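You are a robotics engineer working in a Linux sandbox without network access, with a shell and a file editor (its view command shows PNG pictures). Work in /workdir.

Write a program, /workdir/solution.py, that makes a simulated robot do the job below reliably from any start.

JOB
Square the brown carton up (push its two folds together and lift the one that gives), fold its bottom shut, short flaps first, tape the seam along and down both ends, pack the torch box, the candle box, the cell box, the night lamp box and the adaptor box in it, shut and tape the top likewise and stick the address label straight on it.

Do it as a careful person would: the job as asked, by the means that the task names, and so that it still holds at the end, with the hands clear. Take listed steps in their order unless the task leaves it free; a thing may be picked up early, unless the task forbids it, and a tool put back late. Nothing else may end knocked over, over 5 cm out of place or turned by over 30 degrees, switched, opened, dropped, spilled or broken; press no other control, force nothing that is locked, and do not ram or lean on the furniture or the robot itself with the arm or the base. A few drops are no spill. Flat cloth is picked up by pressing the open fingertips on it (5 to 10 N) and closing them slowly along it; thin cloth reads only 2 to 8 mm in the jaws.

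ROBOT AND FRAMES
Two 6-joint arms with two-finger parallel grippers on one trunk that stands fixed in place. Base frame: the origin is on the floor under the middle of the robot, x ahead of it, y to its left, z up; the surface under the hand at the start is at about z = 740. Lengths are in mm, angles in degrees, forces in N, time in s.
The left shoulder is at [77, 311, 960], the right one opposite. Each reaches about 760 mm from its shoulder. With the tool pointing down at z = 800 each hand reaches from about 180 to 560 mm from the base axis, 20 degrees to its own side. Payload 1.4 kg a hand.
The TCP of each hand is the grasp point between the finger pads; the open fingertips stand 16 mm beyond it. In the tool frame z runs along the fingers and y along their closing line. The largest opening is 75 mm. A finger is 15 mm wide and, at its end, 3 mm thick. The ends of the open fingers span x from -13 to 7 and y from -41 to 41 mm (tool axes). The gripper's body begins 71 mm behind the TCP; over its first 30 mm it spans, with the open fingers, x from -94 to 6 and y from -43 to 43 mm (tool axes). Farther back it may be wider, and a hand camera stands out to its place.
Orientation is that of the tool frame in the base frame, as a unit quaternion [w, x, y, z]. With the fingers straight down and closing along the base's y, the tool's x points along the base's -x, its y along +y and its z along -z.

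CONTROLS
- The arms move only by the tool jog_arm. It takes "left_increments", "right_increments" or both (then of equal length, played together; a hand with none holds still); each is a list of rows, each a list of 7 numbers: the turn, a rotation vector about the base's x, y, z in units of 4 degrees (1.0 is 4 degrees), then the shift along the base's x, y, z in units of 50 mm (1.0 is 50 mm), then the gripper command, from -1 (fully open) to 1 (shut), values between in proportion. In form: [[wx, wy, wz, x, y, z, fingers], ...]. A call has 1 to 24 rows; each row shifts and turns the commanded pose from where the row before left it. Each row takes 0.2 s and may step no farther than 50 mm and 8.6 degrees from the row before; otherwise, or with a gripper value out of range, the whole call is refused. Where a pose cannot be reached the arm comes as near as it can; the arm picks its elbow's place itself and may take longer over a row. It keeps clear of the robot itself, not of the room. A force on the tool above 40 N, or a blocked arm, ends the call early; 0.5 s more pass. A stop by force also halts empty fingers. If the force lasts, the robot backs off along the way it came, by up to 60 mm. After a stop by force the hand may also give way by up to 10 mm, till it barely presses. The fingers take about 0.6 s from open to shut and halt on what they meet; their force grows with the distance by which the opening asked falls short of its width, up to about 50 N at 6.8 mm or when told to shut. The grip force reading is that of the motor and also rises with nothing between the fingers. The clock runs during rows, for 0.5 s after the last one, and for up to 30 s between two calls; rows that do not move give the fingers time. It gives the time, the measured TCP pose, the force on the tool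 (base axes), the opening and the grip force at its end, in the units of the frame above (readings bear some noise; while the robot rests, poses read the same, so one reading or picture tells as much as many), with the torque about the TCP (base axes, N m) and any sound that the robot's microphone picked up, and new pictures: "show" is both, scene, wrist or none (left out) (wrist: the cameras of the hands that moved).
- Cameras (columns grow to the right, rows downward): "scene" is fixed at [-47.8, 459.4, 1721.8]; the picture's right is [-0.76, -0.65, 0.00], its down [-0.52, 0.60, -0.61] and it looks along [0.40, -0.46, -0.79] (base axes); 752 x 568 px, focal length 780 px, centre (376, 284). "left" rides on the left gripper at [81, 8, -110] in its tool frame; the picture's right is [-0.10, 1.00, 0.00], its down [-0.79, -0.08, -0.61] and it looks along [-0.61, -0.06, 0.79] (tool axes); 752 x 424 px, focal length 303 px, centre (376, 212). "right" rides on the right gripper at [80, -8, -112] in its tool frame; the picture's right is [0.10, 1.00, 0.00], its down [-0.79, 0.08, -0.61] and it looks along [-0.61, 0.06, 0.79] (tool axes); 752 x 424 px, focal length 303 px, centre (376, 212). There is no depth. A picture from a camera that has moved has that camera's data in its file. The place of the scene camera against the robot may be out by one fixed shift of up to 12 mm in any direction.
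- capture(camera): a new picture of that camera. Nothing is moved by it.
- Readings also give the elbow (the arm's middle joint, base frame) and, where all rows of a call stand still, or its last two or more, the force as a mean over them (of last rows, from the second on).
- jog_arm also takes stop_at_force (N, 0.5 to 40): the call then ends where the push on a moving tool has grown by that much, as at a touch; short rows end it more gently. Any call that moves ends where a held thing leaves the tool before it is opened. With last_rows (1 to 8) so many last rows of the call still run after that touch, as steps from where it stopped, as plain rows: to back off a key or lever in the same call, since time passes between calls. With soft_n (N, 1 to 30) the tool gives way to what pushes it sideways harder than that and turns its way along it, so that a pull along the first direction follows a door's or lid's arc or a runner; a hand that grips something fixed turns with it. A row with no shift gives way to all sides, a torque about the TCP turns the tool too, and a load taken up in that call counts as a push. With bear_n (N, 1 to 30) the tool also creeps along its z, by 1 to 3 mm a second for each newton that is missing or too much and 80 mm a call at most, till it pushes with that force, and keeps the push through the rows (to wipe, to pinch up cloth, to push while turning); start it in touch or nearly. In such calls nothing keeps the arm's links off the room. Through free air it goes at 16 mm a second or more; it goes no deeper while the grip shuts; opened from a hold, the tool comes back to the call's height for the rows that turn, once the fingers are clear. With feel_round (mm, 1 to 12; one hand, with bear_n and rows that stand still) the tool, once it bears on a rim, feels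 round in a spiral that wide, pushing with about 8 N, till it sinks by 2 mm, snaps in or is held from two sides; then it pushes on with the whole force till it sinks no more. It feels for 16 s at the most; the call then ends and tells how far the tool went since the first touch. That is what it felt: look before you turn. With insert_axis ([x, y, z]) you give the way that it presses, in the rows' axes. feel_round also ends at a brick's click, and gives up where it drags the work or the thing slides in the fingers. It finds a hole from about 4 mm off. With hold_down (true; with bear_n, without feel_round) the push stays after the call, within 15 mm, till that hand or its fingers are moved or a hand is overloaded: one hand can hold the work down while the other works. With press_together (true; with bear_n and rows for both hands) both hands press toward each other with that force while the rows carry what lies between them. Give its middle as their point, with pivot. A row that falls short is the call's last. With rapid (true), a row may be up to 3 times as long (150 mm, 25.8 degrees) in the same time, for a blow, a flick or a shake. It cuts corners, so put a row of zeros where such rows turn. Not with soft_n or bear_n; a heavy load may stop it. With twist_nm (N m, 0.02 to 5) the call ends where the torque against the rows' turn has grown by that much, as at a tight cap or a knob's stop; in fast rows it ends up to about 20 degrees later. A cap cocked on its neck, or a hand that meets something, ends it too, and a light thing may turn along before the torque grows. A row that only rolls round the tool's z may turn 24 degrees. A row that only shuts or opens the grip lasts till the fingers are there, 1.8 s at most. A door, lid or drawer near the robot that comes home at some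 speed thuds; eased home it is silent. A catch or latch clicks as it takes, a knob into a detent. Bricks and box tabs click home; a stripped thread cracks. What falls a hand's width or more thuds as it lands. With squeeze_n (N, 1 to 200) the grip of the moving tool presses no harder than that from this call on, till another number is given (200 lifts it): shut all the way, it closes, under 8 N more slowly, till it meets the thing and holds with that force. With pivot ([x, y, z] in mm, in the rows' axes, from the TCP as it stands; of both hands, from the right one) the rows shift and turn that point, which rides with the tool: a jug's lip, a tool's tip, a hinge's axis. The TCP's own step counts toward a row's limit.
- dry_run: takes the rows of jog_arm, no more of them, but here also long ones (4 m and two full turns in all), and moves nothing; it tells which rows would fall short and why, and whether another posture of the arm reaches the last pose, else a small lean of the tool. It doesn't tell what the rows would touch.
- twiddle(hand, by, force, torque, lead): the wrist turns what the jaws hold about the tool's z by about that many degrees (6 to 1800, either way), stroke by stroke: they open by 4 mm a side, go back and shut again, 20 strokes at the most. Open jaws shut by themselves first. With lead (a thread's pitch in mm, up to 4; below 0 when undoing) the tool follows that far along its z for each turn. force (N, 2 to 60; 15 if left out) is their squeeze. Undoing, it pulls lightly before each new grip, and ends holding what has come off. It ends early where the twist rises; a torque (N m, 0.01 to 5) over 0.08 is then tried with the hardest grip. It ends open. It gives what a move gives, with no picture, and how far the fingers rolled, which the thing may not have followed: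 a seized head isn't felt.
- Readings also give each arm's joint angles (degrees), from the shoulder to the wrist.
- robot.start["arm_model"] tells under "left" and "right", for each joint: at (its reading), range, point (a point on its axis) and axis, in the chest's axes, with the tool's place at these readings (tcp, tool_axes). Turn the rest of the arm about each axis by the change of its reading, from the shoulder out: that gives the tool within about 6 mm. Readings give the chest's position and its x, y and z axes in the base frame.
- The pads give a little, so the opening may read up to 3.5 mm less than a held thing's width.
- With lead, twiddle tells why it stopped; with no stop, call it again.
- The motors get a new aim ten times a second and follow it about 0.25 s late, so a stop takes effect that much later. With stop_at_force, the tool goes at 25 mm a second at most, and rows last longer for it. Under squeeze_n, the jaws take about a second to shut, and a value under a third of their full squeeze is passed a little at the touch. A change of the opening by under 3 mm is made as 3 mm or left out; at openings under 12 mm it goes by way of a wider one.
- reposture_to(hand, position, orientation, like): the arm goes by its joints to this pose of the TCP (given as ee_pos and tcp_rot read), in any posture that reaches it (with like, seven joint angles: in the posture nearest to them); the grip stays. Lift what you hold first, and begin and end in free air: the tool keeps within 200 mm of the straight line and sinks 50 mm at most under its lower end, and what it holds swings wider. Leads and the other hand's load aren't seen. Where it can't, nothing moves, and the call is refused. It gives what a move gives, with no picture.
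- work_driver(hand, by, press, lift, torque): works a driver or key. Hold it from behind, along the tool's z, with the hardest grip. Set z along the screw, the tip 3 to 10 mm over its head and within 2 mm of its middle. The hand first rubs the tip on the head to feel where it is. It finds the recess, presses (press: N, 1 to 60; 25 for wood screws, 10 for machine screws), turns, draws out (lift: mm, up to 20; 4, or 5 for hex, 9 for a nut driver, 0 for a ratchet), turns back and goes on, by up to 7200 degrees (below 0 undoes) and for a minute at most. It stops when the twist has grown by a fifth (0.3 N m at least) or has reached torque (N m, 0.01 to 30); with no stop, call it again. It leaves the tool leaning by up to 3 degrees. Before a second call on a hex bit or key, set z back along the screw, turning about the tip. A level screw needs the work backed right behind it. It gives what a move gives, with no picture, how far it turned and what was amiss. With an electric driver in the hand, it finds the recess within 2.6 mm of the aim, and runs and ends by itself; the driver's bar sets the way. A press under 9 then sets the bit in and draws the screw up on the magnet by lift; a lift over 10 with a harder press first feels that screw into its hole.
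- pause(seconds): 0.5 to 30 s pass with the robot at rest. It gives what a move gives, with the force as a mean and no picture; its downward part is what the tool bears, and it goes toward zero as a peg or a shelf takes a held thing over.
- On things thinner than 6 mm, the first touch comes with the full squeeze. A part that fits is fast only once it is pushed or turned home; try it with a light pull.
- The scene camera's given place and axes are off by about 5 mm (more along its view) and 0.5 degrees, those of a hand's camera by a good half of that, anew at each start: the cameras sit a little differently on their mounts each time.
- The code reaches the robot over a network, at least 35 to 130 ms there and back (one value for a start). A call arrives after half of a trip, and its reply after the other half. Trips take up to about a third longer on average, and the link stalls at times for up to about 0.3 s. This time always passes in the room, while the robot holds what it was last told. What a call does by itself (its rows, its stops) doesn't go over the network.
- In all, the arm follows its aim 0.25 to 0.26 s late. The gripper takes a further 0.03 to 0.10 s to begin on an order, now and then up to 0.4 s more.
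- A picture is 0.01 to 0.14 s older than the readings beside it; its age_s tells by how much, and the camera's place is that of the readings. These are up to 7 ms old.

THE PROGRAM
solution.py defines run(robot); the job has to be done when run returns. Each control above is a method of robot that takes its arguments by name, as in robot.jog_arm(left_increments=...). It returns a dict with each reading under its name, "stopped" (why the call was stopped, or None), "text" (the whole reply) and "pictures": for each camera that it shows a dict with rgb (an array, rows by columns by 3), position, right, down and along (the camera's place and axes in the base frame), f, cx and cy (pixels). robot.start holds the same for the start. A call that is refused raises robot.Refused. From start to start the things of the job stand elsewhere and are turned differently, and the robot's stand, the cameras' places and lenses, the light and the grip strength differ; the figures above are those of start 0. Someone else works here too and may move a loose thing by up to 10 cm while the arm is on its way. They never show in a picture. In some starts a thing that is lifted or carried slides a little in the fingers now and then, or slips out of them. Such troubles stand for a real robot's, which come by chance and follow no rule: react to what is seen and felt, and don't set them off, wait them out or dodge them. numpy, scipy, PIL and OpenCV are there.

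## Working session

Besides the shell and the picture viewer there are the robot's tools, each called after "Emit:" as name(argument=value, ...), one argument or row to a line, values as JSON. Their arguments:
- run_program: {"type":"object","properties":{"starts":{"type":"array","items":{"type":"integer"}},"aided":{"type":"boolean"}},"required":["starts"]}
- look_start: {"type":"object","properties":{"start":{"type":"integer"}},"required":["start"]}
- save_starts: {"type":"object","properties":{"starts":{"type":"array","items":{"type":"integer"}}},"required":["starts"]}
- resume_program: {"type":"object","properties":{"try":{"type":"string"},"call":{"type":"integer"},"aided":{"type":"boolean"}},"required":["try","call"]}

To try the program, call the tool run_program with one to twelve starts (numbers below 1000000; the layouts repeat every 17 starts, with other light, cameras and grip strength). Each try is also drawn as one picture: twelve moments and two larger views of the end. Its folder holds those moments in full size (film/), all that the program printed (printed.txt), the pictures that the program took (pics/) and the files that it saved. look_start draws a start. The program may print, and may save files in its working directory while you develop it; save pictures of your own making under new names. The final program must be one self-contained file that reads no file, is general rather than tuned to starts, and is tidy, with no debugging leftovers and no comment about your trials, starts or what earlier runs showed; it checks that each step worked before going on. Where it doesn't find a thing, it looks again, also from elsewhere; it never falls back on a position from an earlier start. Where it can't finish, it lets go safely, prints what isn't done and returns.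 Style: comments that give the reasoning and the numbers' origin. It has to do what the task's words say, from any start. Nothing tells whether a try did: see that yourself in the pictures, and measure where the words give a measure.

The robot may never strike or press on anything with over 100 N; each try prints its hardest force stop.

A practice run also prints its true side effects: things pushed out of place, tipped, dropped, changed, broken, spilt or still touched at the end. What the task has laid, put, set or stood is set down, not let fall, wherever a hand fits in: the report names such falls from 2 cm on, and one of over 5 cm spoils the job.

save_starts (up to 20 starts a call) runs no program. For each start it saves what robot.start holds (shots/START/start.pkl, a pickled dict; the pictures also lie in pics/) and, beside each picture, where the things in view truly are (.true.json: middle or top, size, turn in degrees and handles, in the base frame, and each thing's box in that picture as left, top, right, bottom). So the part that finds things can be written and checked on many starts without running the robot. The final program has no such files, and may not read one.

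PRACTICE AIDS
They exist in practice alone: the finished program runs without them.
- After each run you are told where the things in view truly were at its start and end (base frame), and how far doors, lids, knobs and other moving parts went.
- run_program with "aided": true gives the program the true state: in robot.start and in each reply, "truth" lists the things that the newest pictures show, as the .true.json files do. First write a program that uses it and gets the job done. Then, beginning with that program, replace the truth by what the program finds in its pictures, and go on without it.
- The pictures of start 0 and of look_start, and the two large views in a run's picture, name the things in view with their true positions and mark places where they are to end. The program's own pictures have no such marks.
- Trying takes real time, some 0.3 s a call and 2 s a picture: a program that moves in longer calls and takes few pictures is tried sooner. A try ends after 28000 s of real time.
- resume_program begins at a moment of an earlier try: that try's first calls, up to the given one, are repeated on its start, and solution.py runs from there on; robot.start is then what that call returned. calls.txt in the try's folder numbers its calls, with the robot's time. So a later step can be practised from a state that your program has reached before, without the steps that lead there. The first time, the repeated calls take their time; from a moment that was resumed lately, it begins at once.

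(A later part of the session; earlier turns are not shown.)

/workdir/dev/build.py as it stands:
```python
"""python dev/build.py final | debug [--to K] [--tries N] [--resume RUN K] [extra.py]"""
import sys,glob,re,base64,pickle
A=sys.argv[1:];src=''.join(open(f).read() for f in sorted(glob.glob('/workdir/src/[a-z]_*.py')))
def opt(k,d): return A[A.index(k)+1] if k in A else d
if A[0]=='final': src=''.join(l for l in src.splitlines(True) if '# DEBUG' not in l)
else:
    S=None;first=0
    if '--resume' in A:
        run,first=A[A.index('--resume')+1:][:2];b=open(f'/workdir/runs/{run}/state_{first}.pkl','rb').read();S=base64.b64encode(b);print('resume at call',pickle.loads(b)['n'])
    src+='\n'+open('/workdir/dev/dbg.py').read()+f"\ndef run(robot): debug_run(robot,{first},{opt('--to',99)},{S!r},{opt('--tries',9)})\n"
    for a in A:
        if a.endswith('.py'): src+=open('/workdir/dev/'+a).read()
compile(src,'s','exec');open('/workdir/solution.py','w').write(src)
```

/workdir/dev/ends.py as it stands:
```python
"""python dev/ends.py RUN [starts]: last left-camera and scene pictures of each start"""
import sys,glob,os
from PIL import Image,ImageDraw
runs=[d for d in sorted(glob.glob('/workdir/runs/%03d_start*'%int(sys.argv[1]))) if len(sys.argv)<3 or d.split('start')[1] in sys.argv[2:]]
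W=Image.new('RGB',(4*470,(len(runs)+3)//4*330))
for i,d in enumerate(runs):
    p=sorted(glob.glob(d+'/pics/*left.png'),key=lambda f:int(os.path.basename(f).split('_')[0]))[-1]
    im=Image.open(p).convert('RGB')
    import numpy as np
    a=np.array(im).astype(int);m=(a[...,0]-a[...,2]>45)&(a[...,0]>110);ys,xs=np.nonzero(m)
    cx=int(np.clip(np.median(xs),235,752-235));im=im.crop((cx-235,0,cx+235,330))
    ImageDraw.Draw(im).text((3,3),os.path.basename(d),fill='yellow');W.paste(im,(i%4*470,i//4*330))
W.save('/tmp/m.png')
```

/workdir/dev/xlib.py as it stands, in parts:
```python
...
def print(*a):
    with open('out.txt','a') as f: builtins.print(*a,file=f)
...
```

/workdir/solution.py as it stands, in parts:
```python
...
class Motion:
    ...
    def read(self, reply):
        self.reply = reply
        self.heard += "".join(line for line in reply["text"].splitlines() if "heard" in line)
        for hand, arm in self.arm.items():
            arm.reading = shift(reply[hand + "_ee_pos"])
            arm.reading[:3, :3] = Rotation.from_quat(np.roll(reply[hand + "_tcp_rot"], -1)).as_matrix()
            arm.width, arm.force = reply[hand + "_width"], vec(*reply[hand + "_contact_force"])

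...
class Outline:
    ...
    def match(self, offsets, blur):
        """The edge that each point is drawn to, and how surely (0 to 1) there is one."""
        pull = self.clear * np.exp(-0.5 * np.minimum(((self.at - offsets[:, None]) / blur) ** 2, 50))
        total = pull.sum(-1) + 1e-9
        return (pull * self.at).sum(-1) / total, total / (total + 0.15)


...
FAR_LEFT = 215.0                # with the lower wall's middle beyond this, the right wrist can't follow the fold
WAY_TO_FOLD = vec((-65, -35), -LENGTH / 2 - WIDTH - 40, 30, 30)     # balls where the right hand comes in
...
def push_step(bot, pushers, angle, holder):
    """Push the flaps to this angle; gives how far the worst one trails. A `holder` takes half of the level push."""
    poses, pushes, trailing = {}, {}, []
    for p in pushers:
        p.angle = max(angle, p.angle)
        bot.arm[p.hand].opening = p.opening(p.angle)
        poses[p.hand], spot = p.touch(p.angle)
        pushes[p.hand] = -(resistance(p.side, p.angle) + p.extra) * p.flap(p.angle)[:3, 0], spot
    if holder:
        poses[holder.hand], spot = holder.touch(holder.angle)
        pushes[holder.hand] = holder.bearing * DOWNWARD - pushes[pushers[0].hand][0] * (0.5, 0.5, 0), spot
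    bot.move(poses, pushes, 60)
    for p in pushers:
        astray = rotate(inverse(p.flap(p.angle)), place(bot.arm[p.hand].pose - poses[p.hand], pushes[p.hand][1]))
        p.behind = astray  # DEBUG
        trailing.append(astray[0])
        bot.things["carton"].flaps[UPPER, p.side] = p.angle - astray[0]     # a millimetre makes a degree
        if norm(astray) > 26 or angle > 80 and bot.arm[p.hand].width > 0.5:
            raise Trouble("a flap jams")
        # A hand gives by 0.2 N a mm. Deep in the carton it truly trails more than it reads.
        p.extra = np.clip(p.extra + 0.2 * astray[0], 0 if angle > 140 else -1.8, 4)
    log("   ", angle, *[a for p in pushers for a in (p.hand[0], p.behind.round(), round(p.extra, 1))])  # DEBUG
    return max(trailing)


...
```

```bash
cd /workdir; for i in 10 14; do grep -v "view" /tmp/sim_$i.txt | cut -c1-140; echo; done; python dev/ends.py 84
```

```text
== 0 squaring the carton t=0 cpu=0
  plan square up [ 17.   -5.2  18.    5.1 -34.4  72.3 -48.7 -15. ] risk 0.26
  plan stand the carton [430.8 -55.3 -38.7] risk 0.51
     why | | | | | | | |
  plan stand the carton [423.   70.7 -19.9] risk 0.63
     why | | | | | | | |
  plan move the adaptor box [ -8.7  49.3  -6.2  -6.7 345.8 252.1 -46.8] risk 0.65
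     why | | | | | | | |
  by left 0
  width 50.0
  plan slide the carton [-20.6 -29.6  17.   -0.4   2.7   0.6] risk 0.03
  early [-1.  -0.7  1. ]
  plan stand the carton [432.3 -55.7 -38.9] risk 0.36
  grips torch box 0.02 0.02
  grips candle box 0.02 9.28
  plan move the candle box [ -2.6  28.    0.4  -0.9 627.3 291.7   0.8] risk 0.64
     why risk10:13 | | | | | finger:2 |
  by left 0
  width 46.0
  grips cell box 0.15 2.28
  plan move the cell box [ -4.7  32.9  -0.    0.  589.7 162.2 -68.9] risk 1.69
     why risk150:162 grip_risk4:-1 | | grip_risk4:-1 | | | |
  by left 90
  width 68.0
  grips night lamp box 0.03 0.03
  grips adaptor box 0.02 0.03
  plan square up [ 17.   -3.   20.2   6.4 -34.4] risk 0.01
   table -0.0 [-0.2 -0.3 -0.4]
   meet [-0. -0.  2.] [-0.2 -0.3 -0.4]
   meet [-0.  0. -0.] [-0.2 -0.3 -0.4]
   13 [0. 0. 0.] 41.8 [-0. -0. -0.] 2.5
   25 [-0.  0.  0.] 41.8 [-0. -0. -0.] 2.5
   36 [ 0. -0. -0.] 41.8 [-0. -0. -0.] 2.5
  plan stand the carton [431.5 -30.3 -37.4] risk 0.29
  plan square up [ 11.9   9.9   0.   -0.3 -18.1] risk 0.03
   26 [-0.  0.  0.] 41.8 [-0. -0. -0.] 2.5
   38 [-0.  0.  0.] 41.8 [-0. -0. -0.] 2.5
   51 [-0. -0. -0.] 41.8 [-0. -0. -0.] 2.5
   63 [-0.  0. -0.] 43.3 [-0. -0. -0.] 2.5
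   75 [ 0.  0. -0.] 49.6 [-0. -0. -0.] 2.5
   88 [ 0. -0.  0.] 55.6 [-0. -0. -0.] 2.5
   100 [0. 0. 0.] 61.1 [-0. -0. -0.] 2.5
   112 [-0. -0. -0.] 66.0 [-0. -0. -0.] 2.5
   124 [0. 0. 0.] 70.2 [-0. -0. -0.] 2.5
   135 [ 0. -0. -0.] 73.5 [-0. -0. -0.] 2.5
== 1 standing it up t=164 cpu=25
  plan stand the carton [431.3 -31.5 -37.9] risk 0.29
  plan carry the carton [ 14.  -28.3   1.   14.   13.2] risk 0.03
  by left 1
  plan stand the carton [431.2 -30.9 -37.9] risk 0.29

== 0 squaring the carton t=0 cpu=0
  plan square up [ 17.6  -4.7   9.5  12.3 -34.   86.6 -33.7 -29.1] risk 0.30
  plan stand the carton [432.1 -32.1 -37.5] risk 0.59
     why | | | | | | | |
  plan stand the carton [427.7  37.7 -25.6] risk 0.72
     why risk10:14 | | | | | | | |
  plan move the candle box [ -0.5  11.7   0.3   0.1 519.3 230.    2. ] risk 0.13
  by left 0
  width 46.0
  plan move the cell box [ -3.3  32.5  -0.3   0.  664.4 216.8  -1.8] risk 0.13
  by left 0
  width 48.0
  plan move the adaptor box [ -1.5  42.5   0.   -0.  478.8 137.5  10. ] risk 1.49
     why risk150:137 | | | | | finger:-17 palm:-38 arm:-4 | finger:-16 palm:-32 | finger:-13 palm:-27 arm:6 | finger:-5 palm:-28
  by right 0
  drag adaptor box right [ 0.2  0.1  5.4 18.4 89.  -0.3] risk 0.71
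     why | risk70:-0 | |
  width 50.0
  plan slide the carton [-36.  -28.9  27.2   0.1   6.2  -0. ] risk 0.08
  early [-0. -0.  0.]
  plan stand the carton [431.1 -29.6 -37.4] risk 0.29
  grips torch box 0.02 0.02
  grips candle box 0.02 0.02
  grips cell box 0.04 0.03
  grips night lamp box 0.02 0.03
  grips adaptor box 0.02 0.38
  plan move the adaptor box [ -6.   39.2  -0.3  -0.  680.  140.3  -2.5] risk 0.29
  by left 0
  width 50.0
  plan square up [ 17.   -3.7  20.7   3.9 -38.1] risk 0.01
   table 0.0 [-0.5  0.2  1.3]
   meet [0. 0. 2.] [-0.5  0.2  1.3]
   meet [ 0. -0. -0.] [-0.5  0.2  1.3]
   13 [ 0. -0.  0.] 41.8 [-0.  0.  1.] 2.5
   25 [-0.  0. -0.] 41.8 [-0.  0.  1.] 2.5
   36 [ 0. -0. -0.] 41.8 [-0.  0.  1.] 2.5
  plan stand the carton [432.2 -27.6 -37.4] risk 0.29
  plan square up [ 24.4  13.6   0.    0.2 -26.3] risk 0.05
   26 [-0. -0. -0.] 41.8 [-0.  0.  1.] 2.5
   38 [-0. -0.  0.] 41.8 [-0.  0.  1.] 2.5
   51 [-0.  0. -0.] 41.8 [-0.  0.  1.] 2.5
   63 [-0.  0. -0.] 43.3 [-0.  0.  1.] 2.5
   75 [-0. -0. -0.] 49.6 [-0.  0.  1.] 2.5
   88 [-0. -0. -0.] 55.6 [-0.  0.  1.] 2.5
   100 [-0.  0. -0.] 61.1 [-0.  0.  1.] 2.5
   112 [-0.  0.  0.] 66.0 [-0.  0.  1.] 2.5
   124 [-0. -0. -0.] 70.2 [-0.  0.  1.] 2.5
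   135 [-0.  0.  0.] 73.5 [-0.  0.  1.] 2.5
== 1 standing it up t=187 cpu=30
  plan stand the carton [431.7 -32.6 -37.6] risk 0.29
  plan carry the carton [ 10.7 -28.9   0.7  14.   11.5] risk 0.02
  by left 1
  plan stand the carton [429.7 -30.3 -37.5] risk 0.29
```

View /tmp/m.png

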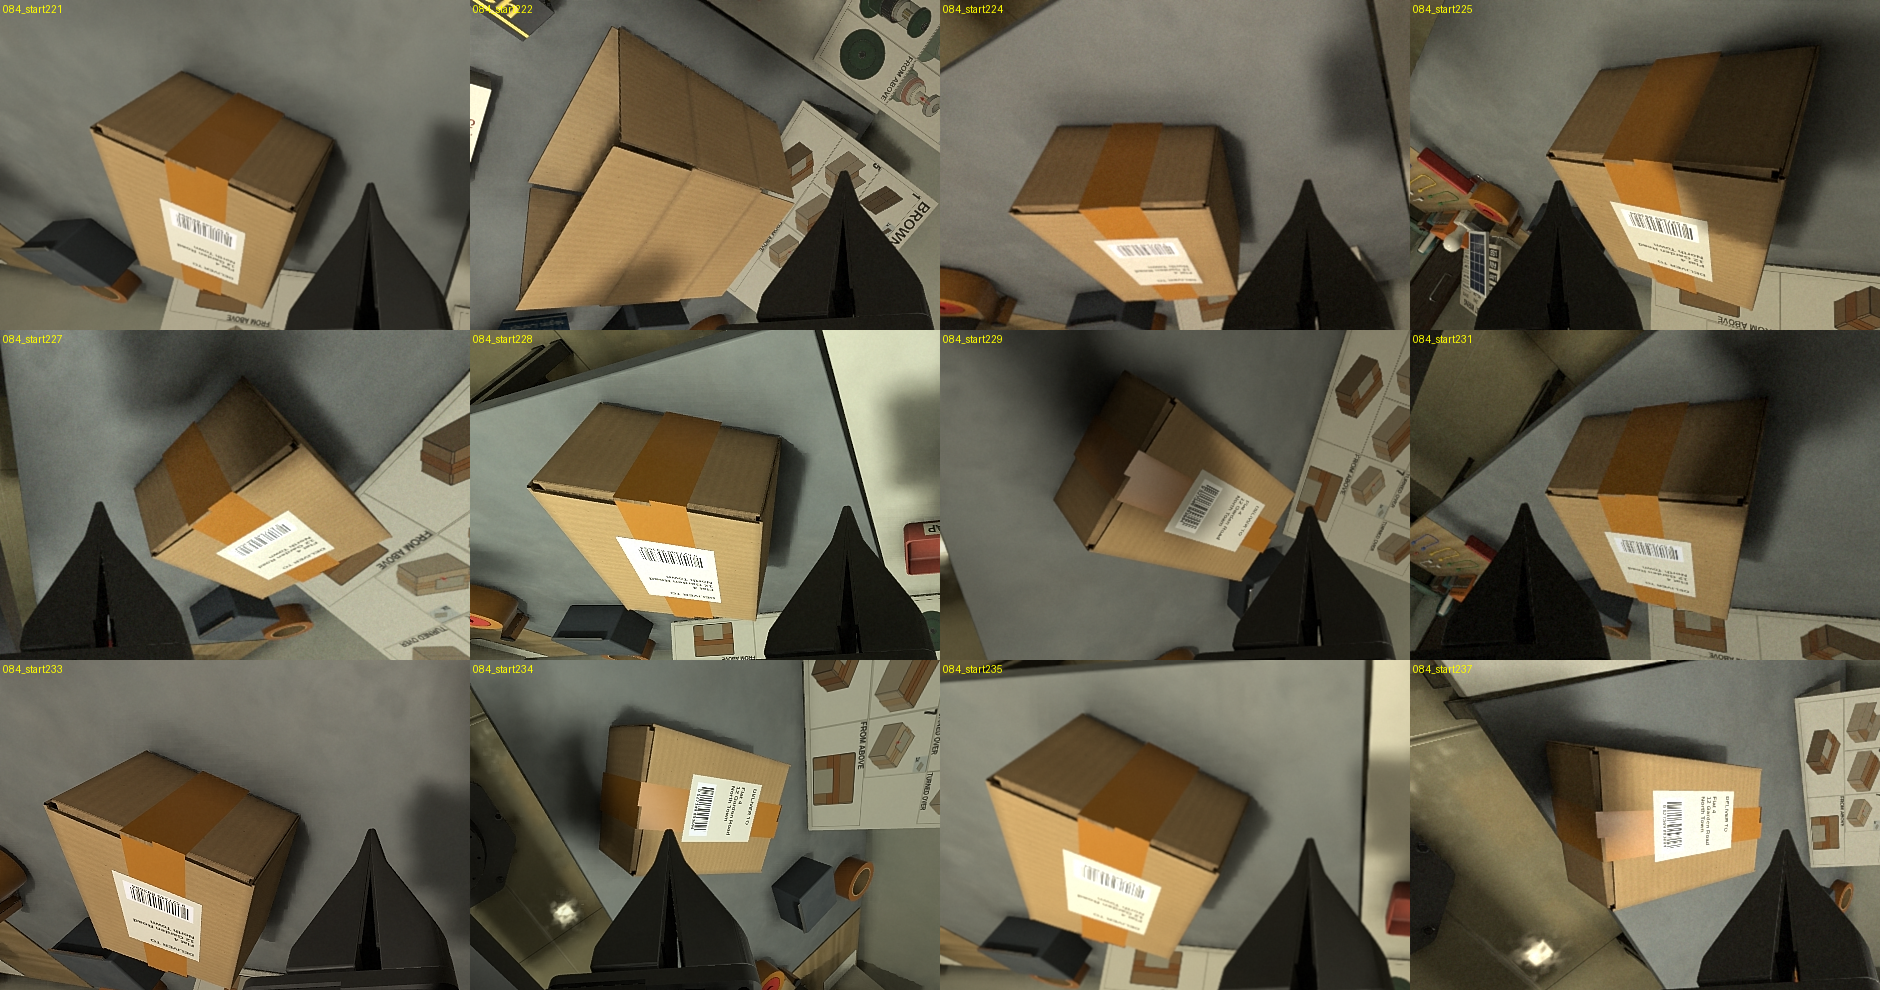

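```bash
cd /workdir; export OMP_NUM_THREADS=1 OPENBLAS_NUM_THREADS=1; cp -r src dev/src_087; python dev/build.py final; wc solution.py; grep -n '.\{121,\}' solution.py | cut -c1-80; grep -n -i "debug\|log(\|peek\|explain\|open(\|pickle\|truth\|trial\|start [0-9]\|layout\|earlier run" solution.py | cut -c1-140; python -m pyflakes solution.py 2>&1 | head; python - <<'E'
import re,ast
s=open('/workdir/solution.py').read()
print('3+ blanks', [s[:m.start()].count('\n') for m in re.finditer(r'\n\n\n\n',s)], 'trailing', len(re.findall(r' +\n',s)), repr(s[-30:]))
L=s.split('\n')
print('few blanks before def', [i+1 for i,l in enumerate(L) if re.match(r'(def|class) ',l) and (L[i-1] or L[i-2]) and not L[i-1].startswith(('@','#'))])
print('banner', [(i+1) for i,l in enumerate(L) if l.startswith('# ----') and not L[i-1].startswith('#') and (L[i-1] or L[i-2])])
t=ast.parse(s)
names=[n.name for n in ast.walk(t) if isinstance(n,(ast.FunctionDef,ast.ClassDef))]+[x.id for n in t.body if isinstance(n,ast.Assign) for tg in n.targets for x in ast.walk(tg) if isinstance(x,ast.Name)]
print('unused',[n for n in set(names) if len(re.findall(r'\b'+n+r'\b',s))<2])
E
sed -n 1,40p solution.py
```

```text
  3012  19905 154837 solution.py
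725:    row, merit = search(lambda rows: -np.log(risk(rows) + 1e-6), low, high, samples, rounds)
906:# How likely a pixel has a colour, from log(red / green), log(green / blue) and log(brightness),
934:    return np.log(rgb + 10) @ np.float32([[1, 0, 1 / 3], [-1, 1, 1 / 3], [0, -1, 1 / 3]])
1753:def crack_open(bot, row):
1766:def push_open(bot, row):
python3.13: No module named pyflakes
3+ blanks [890] trailing 0 'in left_to_do) or "nothing"))\n'
few blanks before def []
banner [27]
unused []
"""Make up a flat carton, pack five boxes in it, tape it shut and stick the address label on it.

The list STEPS, at the end, is the job. The parts before it build on one another:

    geometry, the arms   poses, joint angles, and balls that stand for the arms in collision tests
    moving               commands that make up for the soft joints, and push with a wanted force
    the things           what is on the table, as blocks of known size and colour
    planning             a search for how a hand is to lean and roll, and for its way there
    seeing               finding the things in pictures, and calibrating the arms and cameras on them
    the steps            squaring, turning, folding, taping, packing and labelling

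Sizes, colours and stiffnesses are measured properties of the robot and the things. Places are not
assumed: each comes from the pictures, and is measured again just before the thing is touched.
A step that finds that it has not worked raises Trouble; the hands then let go and it begins anew.
"""

import copy
import re
from contextlib import suppress
from functools import partial

import cv2
import numpy as np
from scipy import ndimage, optimize
from scipy.spatial.transform import Rotation

# ---------------------------------------------------------------------------------------------
# Geometry. A pose is a 4 x 4 matrix; lengths are in mm and angles in degrees. All functions
# take stacks of their arguments too, so that many candidate moves are judged in one go.
# ---------------------------------------------------------------------------------------------


def vec(*parts):
    return np.stack(np.broadcast_arrays(*parts), -1).astype(float)


def norm(v):
    return np.linalg.norm(v, axis=-1)
```

```bash
cd /workdir; sed -n 884,896p solution.py; cat dev/build.py | head -40
```

```text
    def lift_off(self, poses, speed=80.0):
        """Take the fingertips off card. Pressed in while shut, they can nip its face; so they open,
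        once they have stopped pressing."""
        self.move({hand: self.arm[hand].pose for hand in poses})
        for arm in [self.arm[hand] for hand in poses if not self.arm[hand].holds]:
            arm.opening = max(arm.opening, 9.0)
        self.move(poses, speed=speed)



# ---------------------------------------------------------------------------------------------
# Seeing. A thing is first found roughly by its colour; then its outline is laid on the edges in
"""python dev/build.py final | debug [--to K] [--tries N] [--resume RUN K] [extra.py]"""
import sys,glob,re,base64,pickle
A=sys.argv[1:];src=''.join(open(f).read() for f in sorted(glob.glob('/workdir/src/[a-z]_*.py')))
def opt(k,d): return A[A.index(k)+1] if k in A else d
if A[0]=='final': src=''.join(l for l in src.splitlines(True) if '# DEBUG' not in l)
else:
    S=None;first=0
    if '--resume' in A:
        run,first=A[A.index('--resume')+1:][:2];b=open(f'/workdir/runs/{run}/state_{first}.pkl','rb').read();S=base64.b64encode(b);print('resume at call',pickle.loads(b)['n'])
    src+='\n'+open('/workdir/dev/dbg.py').read()+f"\ndef run(robot): debug_run(robot,{first},{opt('--to',99)},{S!r},{opt('--tries',9)})\n"
    for a in A:
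        if a.endswith('.py'): src+=open('/workdir/dev/'+a).read()
compile(src,'s','exec');open('/workdir/solution.py','w').write(src)
```

```bash
cd /workdir; python - <<'E'
import glob
f=glob.glob('/workdir/src/e_*')[0]; s=open(f).read().rstrip('\n')+'\n\n\n'; open(f,'w').write(s)
E
python dev/build.py final; python - <<'E'
import re
s=open('/workdir/solution.py').read(); print([s[:m.start()].count('\n') for m in re.finditer(r'\n\n\n\n',s)])
ns={}; exec(compile(s,'solution','exec'),ns)
# undefined global names
import dis,builtins,types
def walk(c):
    for i in dis.get_instructions(c):
        if i.opname in('LOAD_GLOBAL',) and i.argval not in ns and not hasattr(builtins,i.argval): print('undefined',i.argval,c.co_name)
    for k in c.co_consts:
        if isinstance(k,types.CodeType): walk(k)
walk(compile(s,'solution','exec'))
E
md5sum solution.py; cp solution.py dev/final_087.py
```

```text
[]
dcd0ff6a3f19f780e01f77b5ea84023e  solution.py
```

Emit:
run_program(
  starts=[239,240,241,243,244,245,247,248,249,251,252,254],
)

```text
start 239: the program ran to its end; ended at 1310 s after 759 calls; force stops 0; side effects: none; picture: runs/087_start239/film.png
truly, at the start (base frame, mm): brown carton middle [285.0, -4.0, 742.0], turned -91.0 degrees; torch box middle [236.0, 354.0, 759.0], turned -23.0 degrees; brown carton inside top [241.0, -3.0, 818.0], turned -91.0 degrees; candle box middle [294.0, 196.0, 755.0], turned -8.0 degrees; cell box middle [460.0, 220.0, 752.0], turned -161.0 degrees; night lamp box middle [463.0, 332.0, 760.0], turned -158.0 degrees; adaptor box middle [513.0, 43.0, 760.0], turned 20.0 degrees; address label middle [503.0, -177.0, 815.0], turned -105.0 degrees; brown carton back wall middle [283.0, -154.0, 751.0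], turned to 178.0 degrees (shut 90.0, open 0.0); brown carton left wall middle [286.0, 31.0, 748.0], turned to 2.0 degrees (shut 90.0, open 0.0); brown carton front bottom flap middle [196.0, -3.0, 742.0], turned to 0.0 degrees (shut 90.0, open 0.0); brown carton back bottom flap middle [194.0, -153.0, 751.0], turned to 0.0 degrees (shut 90.0, open 0.0); brown carton left bottom flap middle [201.0, 32.0, 748.0], turned to 0.0 degrees (shut 90.0, open 0.0); brown carton front top flap middle [374.0, -5.0, 742.0], turned to 0.0 degrees (shut 90.0, open 0.0); brown carton back top flap middle [372.0, -155.0, 751.0], turned to 0.0 degrees (shut 90.0, open 0.0); brown carton left top flap middle [371.0, 30.0, 748.0], turned to 0.0 degrees (shut 90.0, open 0.0)
truly, at the end (base frame, mm): brown carton middle [380.0, -23.0, 866.0], turned -35.0 degrees; torch box middle [384.0, 354.0, 759.0], turned -2.0 degrees; brown carton inside top [425.0, 40.0, 911.0], turned -35.0 degrees; candle box middle [238.0, -39.0, 755.0], turned -87.0 degrees; cell box middle [562.0, 367.0, 752.0], turned 174.0 degrees; night lamp box middle [230.0, 274.0, 760.0], turned 106.0 degrees; adaptor box middle [245.0, 173.0, 760.0], turned -98.0 degrees; address label middle [504.0, -177.0, 815.0], turned -105.0 degrees; brown carton left bottom flap middle [367.0, 80.0, 913.0], turned to 90.5 degrees (shut 90.0, open 0.0); red tape gun middle [315.0, -392.0, 769.0], turned 42.0 degrees; brown carton left wall middle [337.0, 103.0, 866.0], turned to 87.4 degrees (shut 90.0, open 0.0); brown carton back bottom flap middle [453.0, 68.0, 917.0], turned to 90.3 degrees (shut 90.0, open 0.0); brown carton back wall middle [475.0, 99.0, 866.0], turned to 92.6 degrees (shut 90.0, open 0.0); leaking battery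 middle [275.0, 530.0, 771.0], turned -90.0 degrees; brown carton front bottom flap middle [402.0, 9.0, 917.0], turned to 90.3 degrees (shut 90.0, open 0.0); scrap tray middle [425.0, 515.0, 755.0], turned -93.0 degrees
truly, parts that move: brown carton back wall turns from 90 (shut) to 0 (open) degrees: 178 at the start, 45 to 178 on the way, 92.6 at the end; brown carton left wall turns from 90 (shut) to 0 (open) degrees: 2 at the start, 2 to 99.9 on the way, 87.4 at the end; brown carton front bottom flap turns from 90 (shut) to 0 (open) degrees: 0 at the start, -12.6 to 90.4 on the way, 90.3 at the end; brown carton back bottom flap turns from 90 (shut) to 0 (open) degrees: 0 at the start, -19.7 to 90.4 on the way, 90.3 at the end; brown carton left bottom flap turns from 90 (shut) to 0 (open) degrees: 0 at the start, 0 to 149.8 on the way, 90.5 at the end; brown carton front top flap turns from 90 (shut) to 0 (open) degrees: 0 at the start, -0.1 to 1.3 on the way, 0.6 at the end; brown carton back top flap turns from 90 (shut) to 0 (open) degrees: 0 at the start, -1.1 to 3.5 on the way, 0.8 at the end; brown carton left top flap turns from 90 (shut) to 0 (open) degrees: 0 at the start, 0 to 0.5 on the way, 0.3 at the end
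Stopped: no room to pack the torch box. Not done: packing the torch box; packing the candle box; packing the cell box; packing the night lamp box; packing the adaptor box; folding the top; taping the top; putting the gun aside; putting the gun back; taking the label; laying the label on; pressing the label down.

start 240: the program ran to its end; ended at 1250 s after 783 calls; force stops 0; side effects: none; picture: runs/087_start240/film.png
truly, at the start (base frame, mm): brown carton middle [425.0, -13.0, 742.0], turned -89.0 degrees; torch box middle [395.0, 249.0, 759.0], turned -177.0 degrees; brown carton inside top [380.0, -14.0, 818.0], turned -89.0 degrees; candle box middle [575.0, 169.0, 755.0], turned -67.0 degrees; cell box middle [408.0, 336.0, 752.0], turned 20.0 degrees; night lamp box middle [394.0, 169.0, 760.0], turned -74.0 degrees; adaptor box middle [639.0, -28.0, 760.0], turned -106.0 degrees; address label middle [654.0, -234.0, 815.0], turned -108.0 degrees; red tape gun middle [427.0, -345.0, 769.0], turned 6.0 degrees; brown carton left bottom flap middle [339.0, 21.0, 748.0], turned to 0.0 degrees (shut 90.0, open 0.0); leaking battery middle [375.0, 480.0, 771.0], turned -90.0 degrees; brown carton left wall middle [424.0, 22.0, 748.0], turned to 2.0 degrees (shut 90.0, open 0.0); brown carton front bottom flap middle [336.0, -14.0, 742.0], turned to 0.0 degrees (shut 90.0, open 0.0); brown carton left top flap middle [509.0, 23.0, 748.0], turned to 0.0 degrees (shut 90.0, open 0.0); brown carton right bottom flap middle [342.0, -199.0, 744.0], turned to -0.0 degrees (shut 90.0, open 0.0); scrap tray middle [525.0, 465.0, 755.0], turned -93.0 degrees
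truly, at the end (base frame, mm): brown carton middle [465.0, 137.0, 792.0], turned -26.0 degrees; address label middle [433.0, 68.0, 845.0], turned -115.0 degrees; red tape gun middle [428.0, -346.0, 769.0], turned 6.0 degrees; brown carton left top flap middle [369.0, 100.0, 838.0], turned to 91.1 degrees (shut 90.0, open 0.0); leaking battery middle [375.0, 480.0, 771.0], turned -90.0 degrees; brown carton front top flap middle [449.0, 103.0, 843.0], turned to 90.2 degrees (shut 90.0, open 0.0); brown carton left wall middle [334.0, 115.0, 792.0], turned to 87.4 degrees (shut 90.0, open 0.0); lantern hood middle [455.0, 630.0, 874.0], turned -90.0 degrees; lantern globe middle [455.0, 630.0, 834.0], turned -90.0 degrees; brown carton back top flap middle [421.0, 30.0, 843.0], turned to 90.3 degrees (shut 90.0, open 0.0); scrap tray middle [525.0, 465.0, 755.0], turned -93.0 degrees; reflector middle [455.0, 630.0, 820.0], turned -90.0 degrees; lamp unit middle [455.0, 630.0, 821.0], turned -90.0 degrees; screw collar middle [455.0, 630.0, 797.0], turned -90.0 degrees; brown carton right top flap middle [501.0, 33.0, 839.0], turned to 90.0 degrees (shut 90.0, open 0.0)
truly, parts that move: brown carton left bottom flap turns from 90 (shut) to 0 (open) degrees: 0 at the start, 0 to 144.5 on the way, 89.7 at the end; brown carton left wall turns from 90 (shut) to 0 (open) degrees: 2 at the start, 2 to 101.2 on the way, 87.4 at the end; brown carton front bottom flap turns from 90 (shut) to 0 (open) degrees: 0 at the start, -3.3 to 90.3 on the way, 90 at the end; brown carton left top flap turns from 90 (shut) to 0 (open) degrees: 0 at the start, 0 to 151 on the way, 91.1 at the end; brown carton right bottom flap turns from 90 (shut) to 0 (open) degrees: -0 at the start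, -0 to 157.1 on the way, 89.7 at the end; brown carton back bottom flap turns from 90 (shut) to 0 (open) degrees: 0 at the start, -6.3 to 90.4 on the way, 90 at the end; brown carton right wall turns from 90 (shut) to 0 (open) degrees: 2 at the start, 2 to 135 on the way, 87.4 at the end; brown carton back wall turns from 90 (shut) to 0 (open) degrees: 178 at the start, 45 to 178 on the way, 92.6 at the end

start 241: the program ran to its end; ended at 1471 s after 947 calls; force stops 0; side effects: none; picture: runs/087_start241/film.png
truly, at the start (base frame, mm): brown carton middle [467.0, -10.0, 742.0], turned -82.0 degrees; torch box middle [336.0, 297.0, 759.0], turned 4.0 degrees; brown carton inside top [423.0, -17.0, 818.0], turned -82.0 degrees; candle box middle [330.0, 175.0, 755.0], turned -66.0 degrees; cell box middle [512.0, 279.0, 752.0], turned -51.0 degrees; night lamp box middle [647.0, 275.0, 760.0], turned 104.0 degrees; adaptor box middle [643.0, 173.0, 760.0], turned 120.0 degrees; address label middle [659.0, -273.0, 815.0], turned -104.0 degrees; brown carton back bottom flap middle [401.0, -171.0, 751.0], turned to 0.0 degrees (shut 90.0, open 0.0); brown carton front bottom flap middle [379.0, -23.0, 742.0], turned to 0.0 degrees (shut 90.0, open 0.0); brown carton left bottom flap middle [378.0, 12.0, 748.0], turned to 0.0 degrees (shut 90.0, open 0.0); brown carton right bottom flap middle [410.0, -206.0, 744.0], turned to -0.0 degrees (shut 90.0, open 0.0); brown carton back wall middle [489.0, -158.0, 751.0], turned to 178.0 degrees (shut 90.0, open 0.0); brown carton left wall middle [462.0, 25.0, 748.0], turned to 2.0 degrees (shut 90.0, open 0.0); brown carton right wall middle [494.0, -193.0, 744.0], turned to 2.0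 degrees (shut 90.0, open 0.0); brown carton back top flap middle [577.0, -145.0, 751.0], turned to 0.0 degrees (shut 90.0, open 0.0)
truly, at the end (base frame, mm): brown carton middle [406.0, 6.0, 792.0], turned 152.0 degrees; address label middle [444.0, 81.0, 846.0], turned -116.0 degrees; brown carton right top flap middle [376.0, 109.0, 838.0], turned to 92.1 degrees (shut 90.0, open 0.0); leaking battery middle [375.0, 480.0, 771.0], turned -90.0 degrees; red tape gun middle [425.0, -438.0, 769.0], turned 12.0 degrees; brown carton back top flap middle [458.0, 109.0, 843.0], turned to 90.3 degrees (shut 90.0, open 0.0); brown carton right wall middle [342.0, 126.0, 792.0], turned to 89.6 degrees (shut 90.0, open 0.0); lantern hood middle [455.0, 630.0, 874.0], turned -90.0 degrees; brown carton back wall middle [476.0, 143.0, 792.0], turned to 90.4 degrees (shut 90.0, open 0.0); brown carton front top flap middle [423.0, 40.0, 843.0], turned to 90.3 degrees (shut 90.0, open 0.0); lantern globe middle [455.0, 630.0, 834.0], turned -90.0 degrees; scrap tray middle [525.0, 465.0, 755.0], turned -93.0 degrees; reflector middle [455.0, 630.0, 820.0], turned -90.0 degrees; lamp unit middle [455.0, 630.0, 821.0], turned -90.0 degrees; screw collar middle [455.0, 630.0, 797.0], turned -90.0 degrees; brown carton left top flap middle [506.0, 40.0, 839.0], turned to 90.0 degrees (shut 90.0, open 0.0)
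truly, parts that move: brown carton back bottom flap turns from 90 (shut) to 0 (open) degrees: 0 at the start, -18.2 to 90.3 on the way, 90 at the end; brown carton front bottom flap turns from 90 (shut) to 0 (open) degrees: 0 at the start, -14.4 to 90.3 on the way, 90 at the end; brown carton left bottom flap turns from 90 (shut) to 0 (open) degrees: 0 at the start, 0 to 149.6 on the way, 89.7 at the end; brown carton right bottom flap turns from 90 (shut) to 0 (open) degrees: -0 at the start, -0.4 to 143 on the way, 89.7 at the end; brown carton back wall turns from 90 (shut) to 0 (open) degrees: 178 at the start, 45 to 178 on the way, 90.4 at the end; brown carton left wall turns from 90 (shut) to 0 (open) degrees: 2 at the start, 2 to 135 on the way, 89.6 at the end; brown carton right wall turns from 90 (shut) to 0 (open) degrees: 2 at the start, 2 to 135 on the way, 89.6 at the end; brown carton back top flap turns from 90 (shut) to 0 (open) degrees: 0 at the start, -1.9 to 91.4 on the way, 90.3 at the end

start 243: the program ran to its end; ended at 1125 s after 731 calls; force stops 0; side effects: none; picture: runs/087_start243/film.png
truly, at the start (base frame, mm): brown carton middle [410.0, 35.0, 742.0], turned -90.0 degrees; torch box middle [402.0, 399.0, 759.0], turned -8.0 degrees; brown carton inside top [365.0, 35.0, 818.0], turned -90.0 degrees; candle box middle [284.0, 288.0, 755.0], turned 93.0 degrees; cell box middle [648.0, 256.0, 752.0], turned -21.0 degrees; night lamp box middle [490.0, 240.0, 760.0], turned -4.0 degrees; adaptor box middle [606.0, 55.0, 760.0], turned -100.0 degrees; address label middle [630.0, -210.0, 815.0], turned -90.0 degrees; red tape gun middle [439.0, -351.0, 769.0], turned 2.0 degrees; brown carton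 left bottom flap middle [325.0, 70.0, 748.0], turned to 0.0 degrees (shut 90.0, open 0.0); brown carton right bottom flap middle [325.0, -150.0, 744.0], turned to -0.0 degrees (shut 90.0, open 0.0); brown carton left wall middle [410.0, 70.0, 748.0], turned to 2.0 degrees (shut 90.0, open 0.0); brown carton front bottom flap middle [321.0, 35.0, 742.0], turned to 0.0 degrees (shut 90.0, open 0.0); brown carton right wall middle [410.0, -150.0, 744.0], turned to 2.0 degrees (shut 90.0, open 0.0); brown carton back bottom flap middle [321.0, -115.0, 751.0], turned to 0.0 degrees (shut 90.0, open 0.0); brown carton left top flap middle [495.0, 70.0, 748.0], turned to 0.0 degrees (shut 90.0, open 0.0)
truly, at the end (base frame, mm): brown carton middle [461.0, 134.0, 792.0], turned -25.0 degrees; address label middle [431.0, 66.0, 845.0], turned -115.0 degrees; brown carton left top flap middle [365.0, 96.0, 838.0], turned to 92.1 degrees (shut 90.0, open 0.0); red tape gun middle [440.0, -350.0, 769.0], turned 2.0 degrees; brown carton front top flap middle [444.0, 100.0, 843.0], turned to 90.3 degrees (shut 90.0, open 0.0); leaking battery middle [375.0, 530.0, 771.0], turned -90.0 degrees; brown carton left wall middle [329.0, 111.0, 792.0], turned to 87.4 degrees (shut 90.0, open 0.0); brown carton back top flap middle [417.0, 27.0, 843.0], turned to 90.3 degrees (shut 90.0, open 0.0); lantern hood middle [455.0, 680.0, 874.0], turned -90.0 degrees; scrap tray middle [525.0, 515.0, 755.0], turned -93.0 degrees; brown carton right top flap middle [496.0, 30.0, 839.0], turned to 90.0 degrees (shut 90.0, open 0.0); lantern globe middle [455.0, 680.0, 834.0], turned -90.0 degrees
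truly, parts that move: brown carton left bottom flap turns from 90 (shut) to 0 (open) degrees: 0 at the start, 0 to 145.2 on the way, 89.7 at the end; brown carton right bottom flap turns from 90 (shut) to 0 (open) degrees: -0 at the start, -0.9 to 155.4 on the way, 89.7 at the end; brown carton left wall turns from 90 (shut) to 0 (open) degrees: 2 at the start, 2 to 96.6 on the way, 87.4 at the end; brown carton front bottom flap turns from 90 (shut) to 0 (open) degrees: 0 at the start, -2.5 to 90.4 on the way, 90 at the end; brown carton right wall turns from 90 (shut) to 0 (open) degrees: 2 at the start, 2 to 135 on the way, 87.4 at the end; brown carton back bottom flap turns from 90 (shut) to 0 (open) degrees: 0 at the start, -11.9 to 90.4 on the way, 90 at the end; brown carton left top flap turns from 90 (shut) to 0 (open) degrees: 0 at the start, 0 to 153 on the way, 92.1 at the end; brown carton back wall turns from 90 (shut) to 0 (open) degrees: 178 at the start, 45 to 178 on the way, 92.6 at the end

start 244: the program ran to its end; ended at 1384 s after 864 calls; force stops 0; side effects: none; picture: runs/087_start244/film.png
truly, at the start (base frame, mm): brown carton middle [321.0, -77.0, 742.0], turned -100.0 degrees; torch box middle [348.0, 267.0, 759.0], turned 23.0 degrees; brown carton inside top [277.0, -70.0, 818.0], turned -100.0 degrees; candle box middle [276.0, 131.0, 755.0], turned 118.0 degrees; cell box middle [535.0, 255.0, 752.0], turned 120.0 degrees; night lamp box middle [479.0, 120.0, 760.0], turned 17.0 degrees; adaptor box middle [550.0, -137.0, 760.0], turned 76.0 degrees; address label middle [560.0, -283.0, 815.0], turned -107.0 degrees; red tape gun middle [429.0, -466.0, 769.0], turned -6.0 degrees; brown carton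 left bottom flap middle [243.0, -29.0, 748.0], turned to 0.0 degrees (shut 90.0, open 0.0); brown carton left wall middle [327.0, -43.0, 748.0], turned to 2.0 degrees (shut 90.0, open 0.0); brown carton front bottom flap middle [233.0, -62.0, 742.0], turned to 0.0 degrees (shut 90.0, open 0.0); brown carton left top flap middle [410.0, -57.0, 748.0], turned to 0.0 degrees (shut 90.0, open 0.0); brown carton right top flap middle [373.0, -274.0, 744.0], turned to -0.0 degrees (shut 90.0, open 0.0); brown carton right wall middle [290.0, -260.0, 744.0], turned to 2.0 degrees (shut 90.0, open 0.0); brown carton front top flap middle [408.0, -92.0, 742.0], turned to 0.0 degrees (shut 90.0, open 0.0)
truly, at the end (base frame, mm): brown carton middle [489.0, 107.0, 792.0], turned -31.0 degrees; address label middle [453.0, 38.0, 845.0], turned -122.0 degrees; lantern hood middle [405.0, 580.0, 874.0], turned -90.0 degrees; leaking battery middle [325.0, 430.0, 771.0], turned -90.0 degrees; lantern globe middle [405.0, 580.0, 834.0], turned -90.0 degrees; brown carton left top flap middle [390.0, 80.0, 836.0], turned to 94.9 degrees (shut 90.0, open 0.0); reflector middle [405.0, 580.0, 820.0], turned -90.0 degrees; red tape gun middle [431.0, -466.0, 769.0], turned -6.0 degrees; lamp unit middle [405.0, 580.0, 821.0], turned -90.0 degrees; scrap tray middle [475.0, 415.0, 755.0], turned -93.0 degrees; brown carton front top flap middle [469.0, 75.0, 843.0], turned to 90.3 degrees (shut 90.0, open 0.0); brown carton left wall middle [356.0, 98.0, 792.0], turned to 87.5 degrees (shut 90.0, open 0.0); screw collar middle [405.0, 580.0, 797.0], turned -90.0 degrees; label feeder middle [585.0, -291.0, 777.0], turned -107.0 degrees; lantern base middle [405.0, 580.0, 766.0],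 turned -90.0 degrees; brown carton back top flap middle [435.0, 5.0, 843.0], turned to 90.3 degrees (shut 90.0, open 0.0)
truly, parts that move: brown carton left bottom flap turns from 90 (shut) to 0 (open) degrees: 0 at the start, 0 to 144 on the way, 89.7 at the end; brown carton left wall turns from 90 (shut) to 0 (open) degrees: 2 at the start, 2 to 99.1 on the way, 87.5 at the end; brown carton front bottom flap turns from 90 (shut) to 0 (open) degrees: 0 at the start, -0.5 to 90.4 on the way, 90 at the end; brown carton left top flap turns from 90 (shut) to 0 (open) degrees: 0 at the start, -0.2 to 157 on the way, 94.9 at the end; brown carton right top flap turns from 90 (shut) to 0 (open) degrees: -0 at the start, -3.3 to 100.8 on the way, 90 at the end; brown carton right wall turns from 90 (shut) to 0 (open) degrees: 2 at the start, 2 to 134.6 on the way, 87.5 at the end; brown carton front top flap turns from 90 (shut) to 0 (open) degrees: 0 at the start, -1.1 to 90.5 on the way, 90.3 at the end; brown carton back top flap turns from 90 (shut) to 0 (open) degrees: 0 at the start, -2.9 to 90.4 on the way, 90.3 at the end

start 245: the program ran to its end; ended at 1490 s after 885 calls; force stops 0; side effects: none; picture: runs/087_start245/film.png
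truly, at the start (base frame, mm): brown carton middle [459.0, -157.0, 742.0], turned -89.0 degrees; torch box middle [555.0, 4.0, 759.0], turned -3.0 degrees; brown carton inside top [414.0, -158.0, 818.0], turned -89.0 degrees; candle box middle [373.0, 42.0, 755.0], turned 155.0 degrees; cell box middle [548.0, 123.0, 752.0], turned 152.0 degrees; night lamp box middle [455.0, 157.0, 760.0], turned -102.0 degrees; adaptor box middle [703.0, 127.0, 760.0], turned -91.0 degrees; address label middle [688.0, -383.0, 815.0], turned -102.0 degrees; lantern hood middle [505.0, 480.0, 874.0], turned -90.0 degrees; leaking battery middle [425.0, 330.0, 771.0], turned -90.0 degrees; lantern globe middle [505.0, 480.0, 834.0], turned -90.0 degrees; reflector middle [505.0, 480.0, 820.0], turned -90.0 degrees; lamp unit middle [505.0, 480.0, 821.0], turned -90.0 degrees; screw collar middle [505.0, 480.0, 797.0], turned -90.0 degrees; brown carton front bottom flap middle [370.0, -158.0, 742.0], turned to 0.0 degrees (shut 90.0, open 0.0); brown carton left bottom flap middle [374.0, -123.0, 748.0], turned to 0.0 degrees (shut 90.0, open 0.0)
truly, at the end (base frame, mm): brown carton middle [474.0, 142.0, 792.0], turned -28.0 degrees; address label middle [440.0, 76.0, 845.0], turned -118.0 degrees; lantern hood middle [505.0, 480.0, 874.0], turned -90.0 degrees; leaking battery middle [425.0, 330.0, 771.0], turned -90.0 degrees; lantern globe middle [505.0, 480.0, 834.0], turned -90.0 degrees; brown carton left top flap middle [376.0, 109.0, 837.0], turned to 93.2 degrees (shut 90.0, open 0.0); reflector middle [505.0, 480.0, 820.0], turned -90.0 degrees; lamp unit middle [505.0, 480.0, 821.0], turned -90.0 degrees; brown carton front top flap middle [456.0, 108.0, 843.0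], turned to 90.3 degrees (shut 90.0, open 0.0); brown carton left wall middle [342.0, 125.0, 792.0], turned to 87.4 degrees (shut 90.0, open 0.0); screw collar middle [505.0, 480.0, 797.0], turned -90.0 degrees; lantern base middle [505.0, 480.0, 766.0], turned -90.0 degrees; brown carton back top flap middle [425.0, 37.0, 843.0], turned to 90.3 degrees (shut 90.0, open 0.0); scrap tray middle [575.0, 315.0, 755.0], turned -93.0 degrees; brown carton right top flap middle [505.0, 37.0, 839.0], turned to 90.0 degrees (shut 90.0, open 0.0)
truly, parts that move: brown carton front bottom flap turns from 90 (shut) to 0 (open) degrees: 0 at the start, -3.7 to 90.3 on the way, 90 at the end; brown carton left bottom flap turns from 90 (shut) to 0 (open) degrees: 0 at the start, 0 to 147.6 on the way, 89.7 at the end; brown carton back bottom flap turns from 90 (shut) to 0 (open) degrees: 0 at the start, -7.7 to 90.4 on the way, 90 at the end; brown carton right bottom flap turns from 90 (shut) to 0 (open) degrees: -0 at the start, -0 to 148.8 on the way, 89.7 at the end; brown carton left wall turns from 90 (shut) to 0 (open) degrees: 2 at the start, 2 to 135 on the way, 87.4 at the end; brown carton back wall turns from 90 (shut) to 0 (open) degrees: 178 at the start, 45 to 178 on the way, 92.6 at the end; brown carton right wall turns from 90 (shut) to 0 (open) degrees: 2 at the start, 2 to 135 on the way, 87.4 at the end; brown carton back top flap turns from 90 (shut) to 0 (open) degrees: 0 at the start, -20.4 to 90.4 on the way, 90.3 at the end

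start 247: the program ran to its end; ended at 1193 s after 753 calls; force stops 1, the hardest at 40 N; side effects: none; picture: runs/087_start247/film.png
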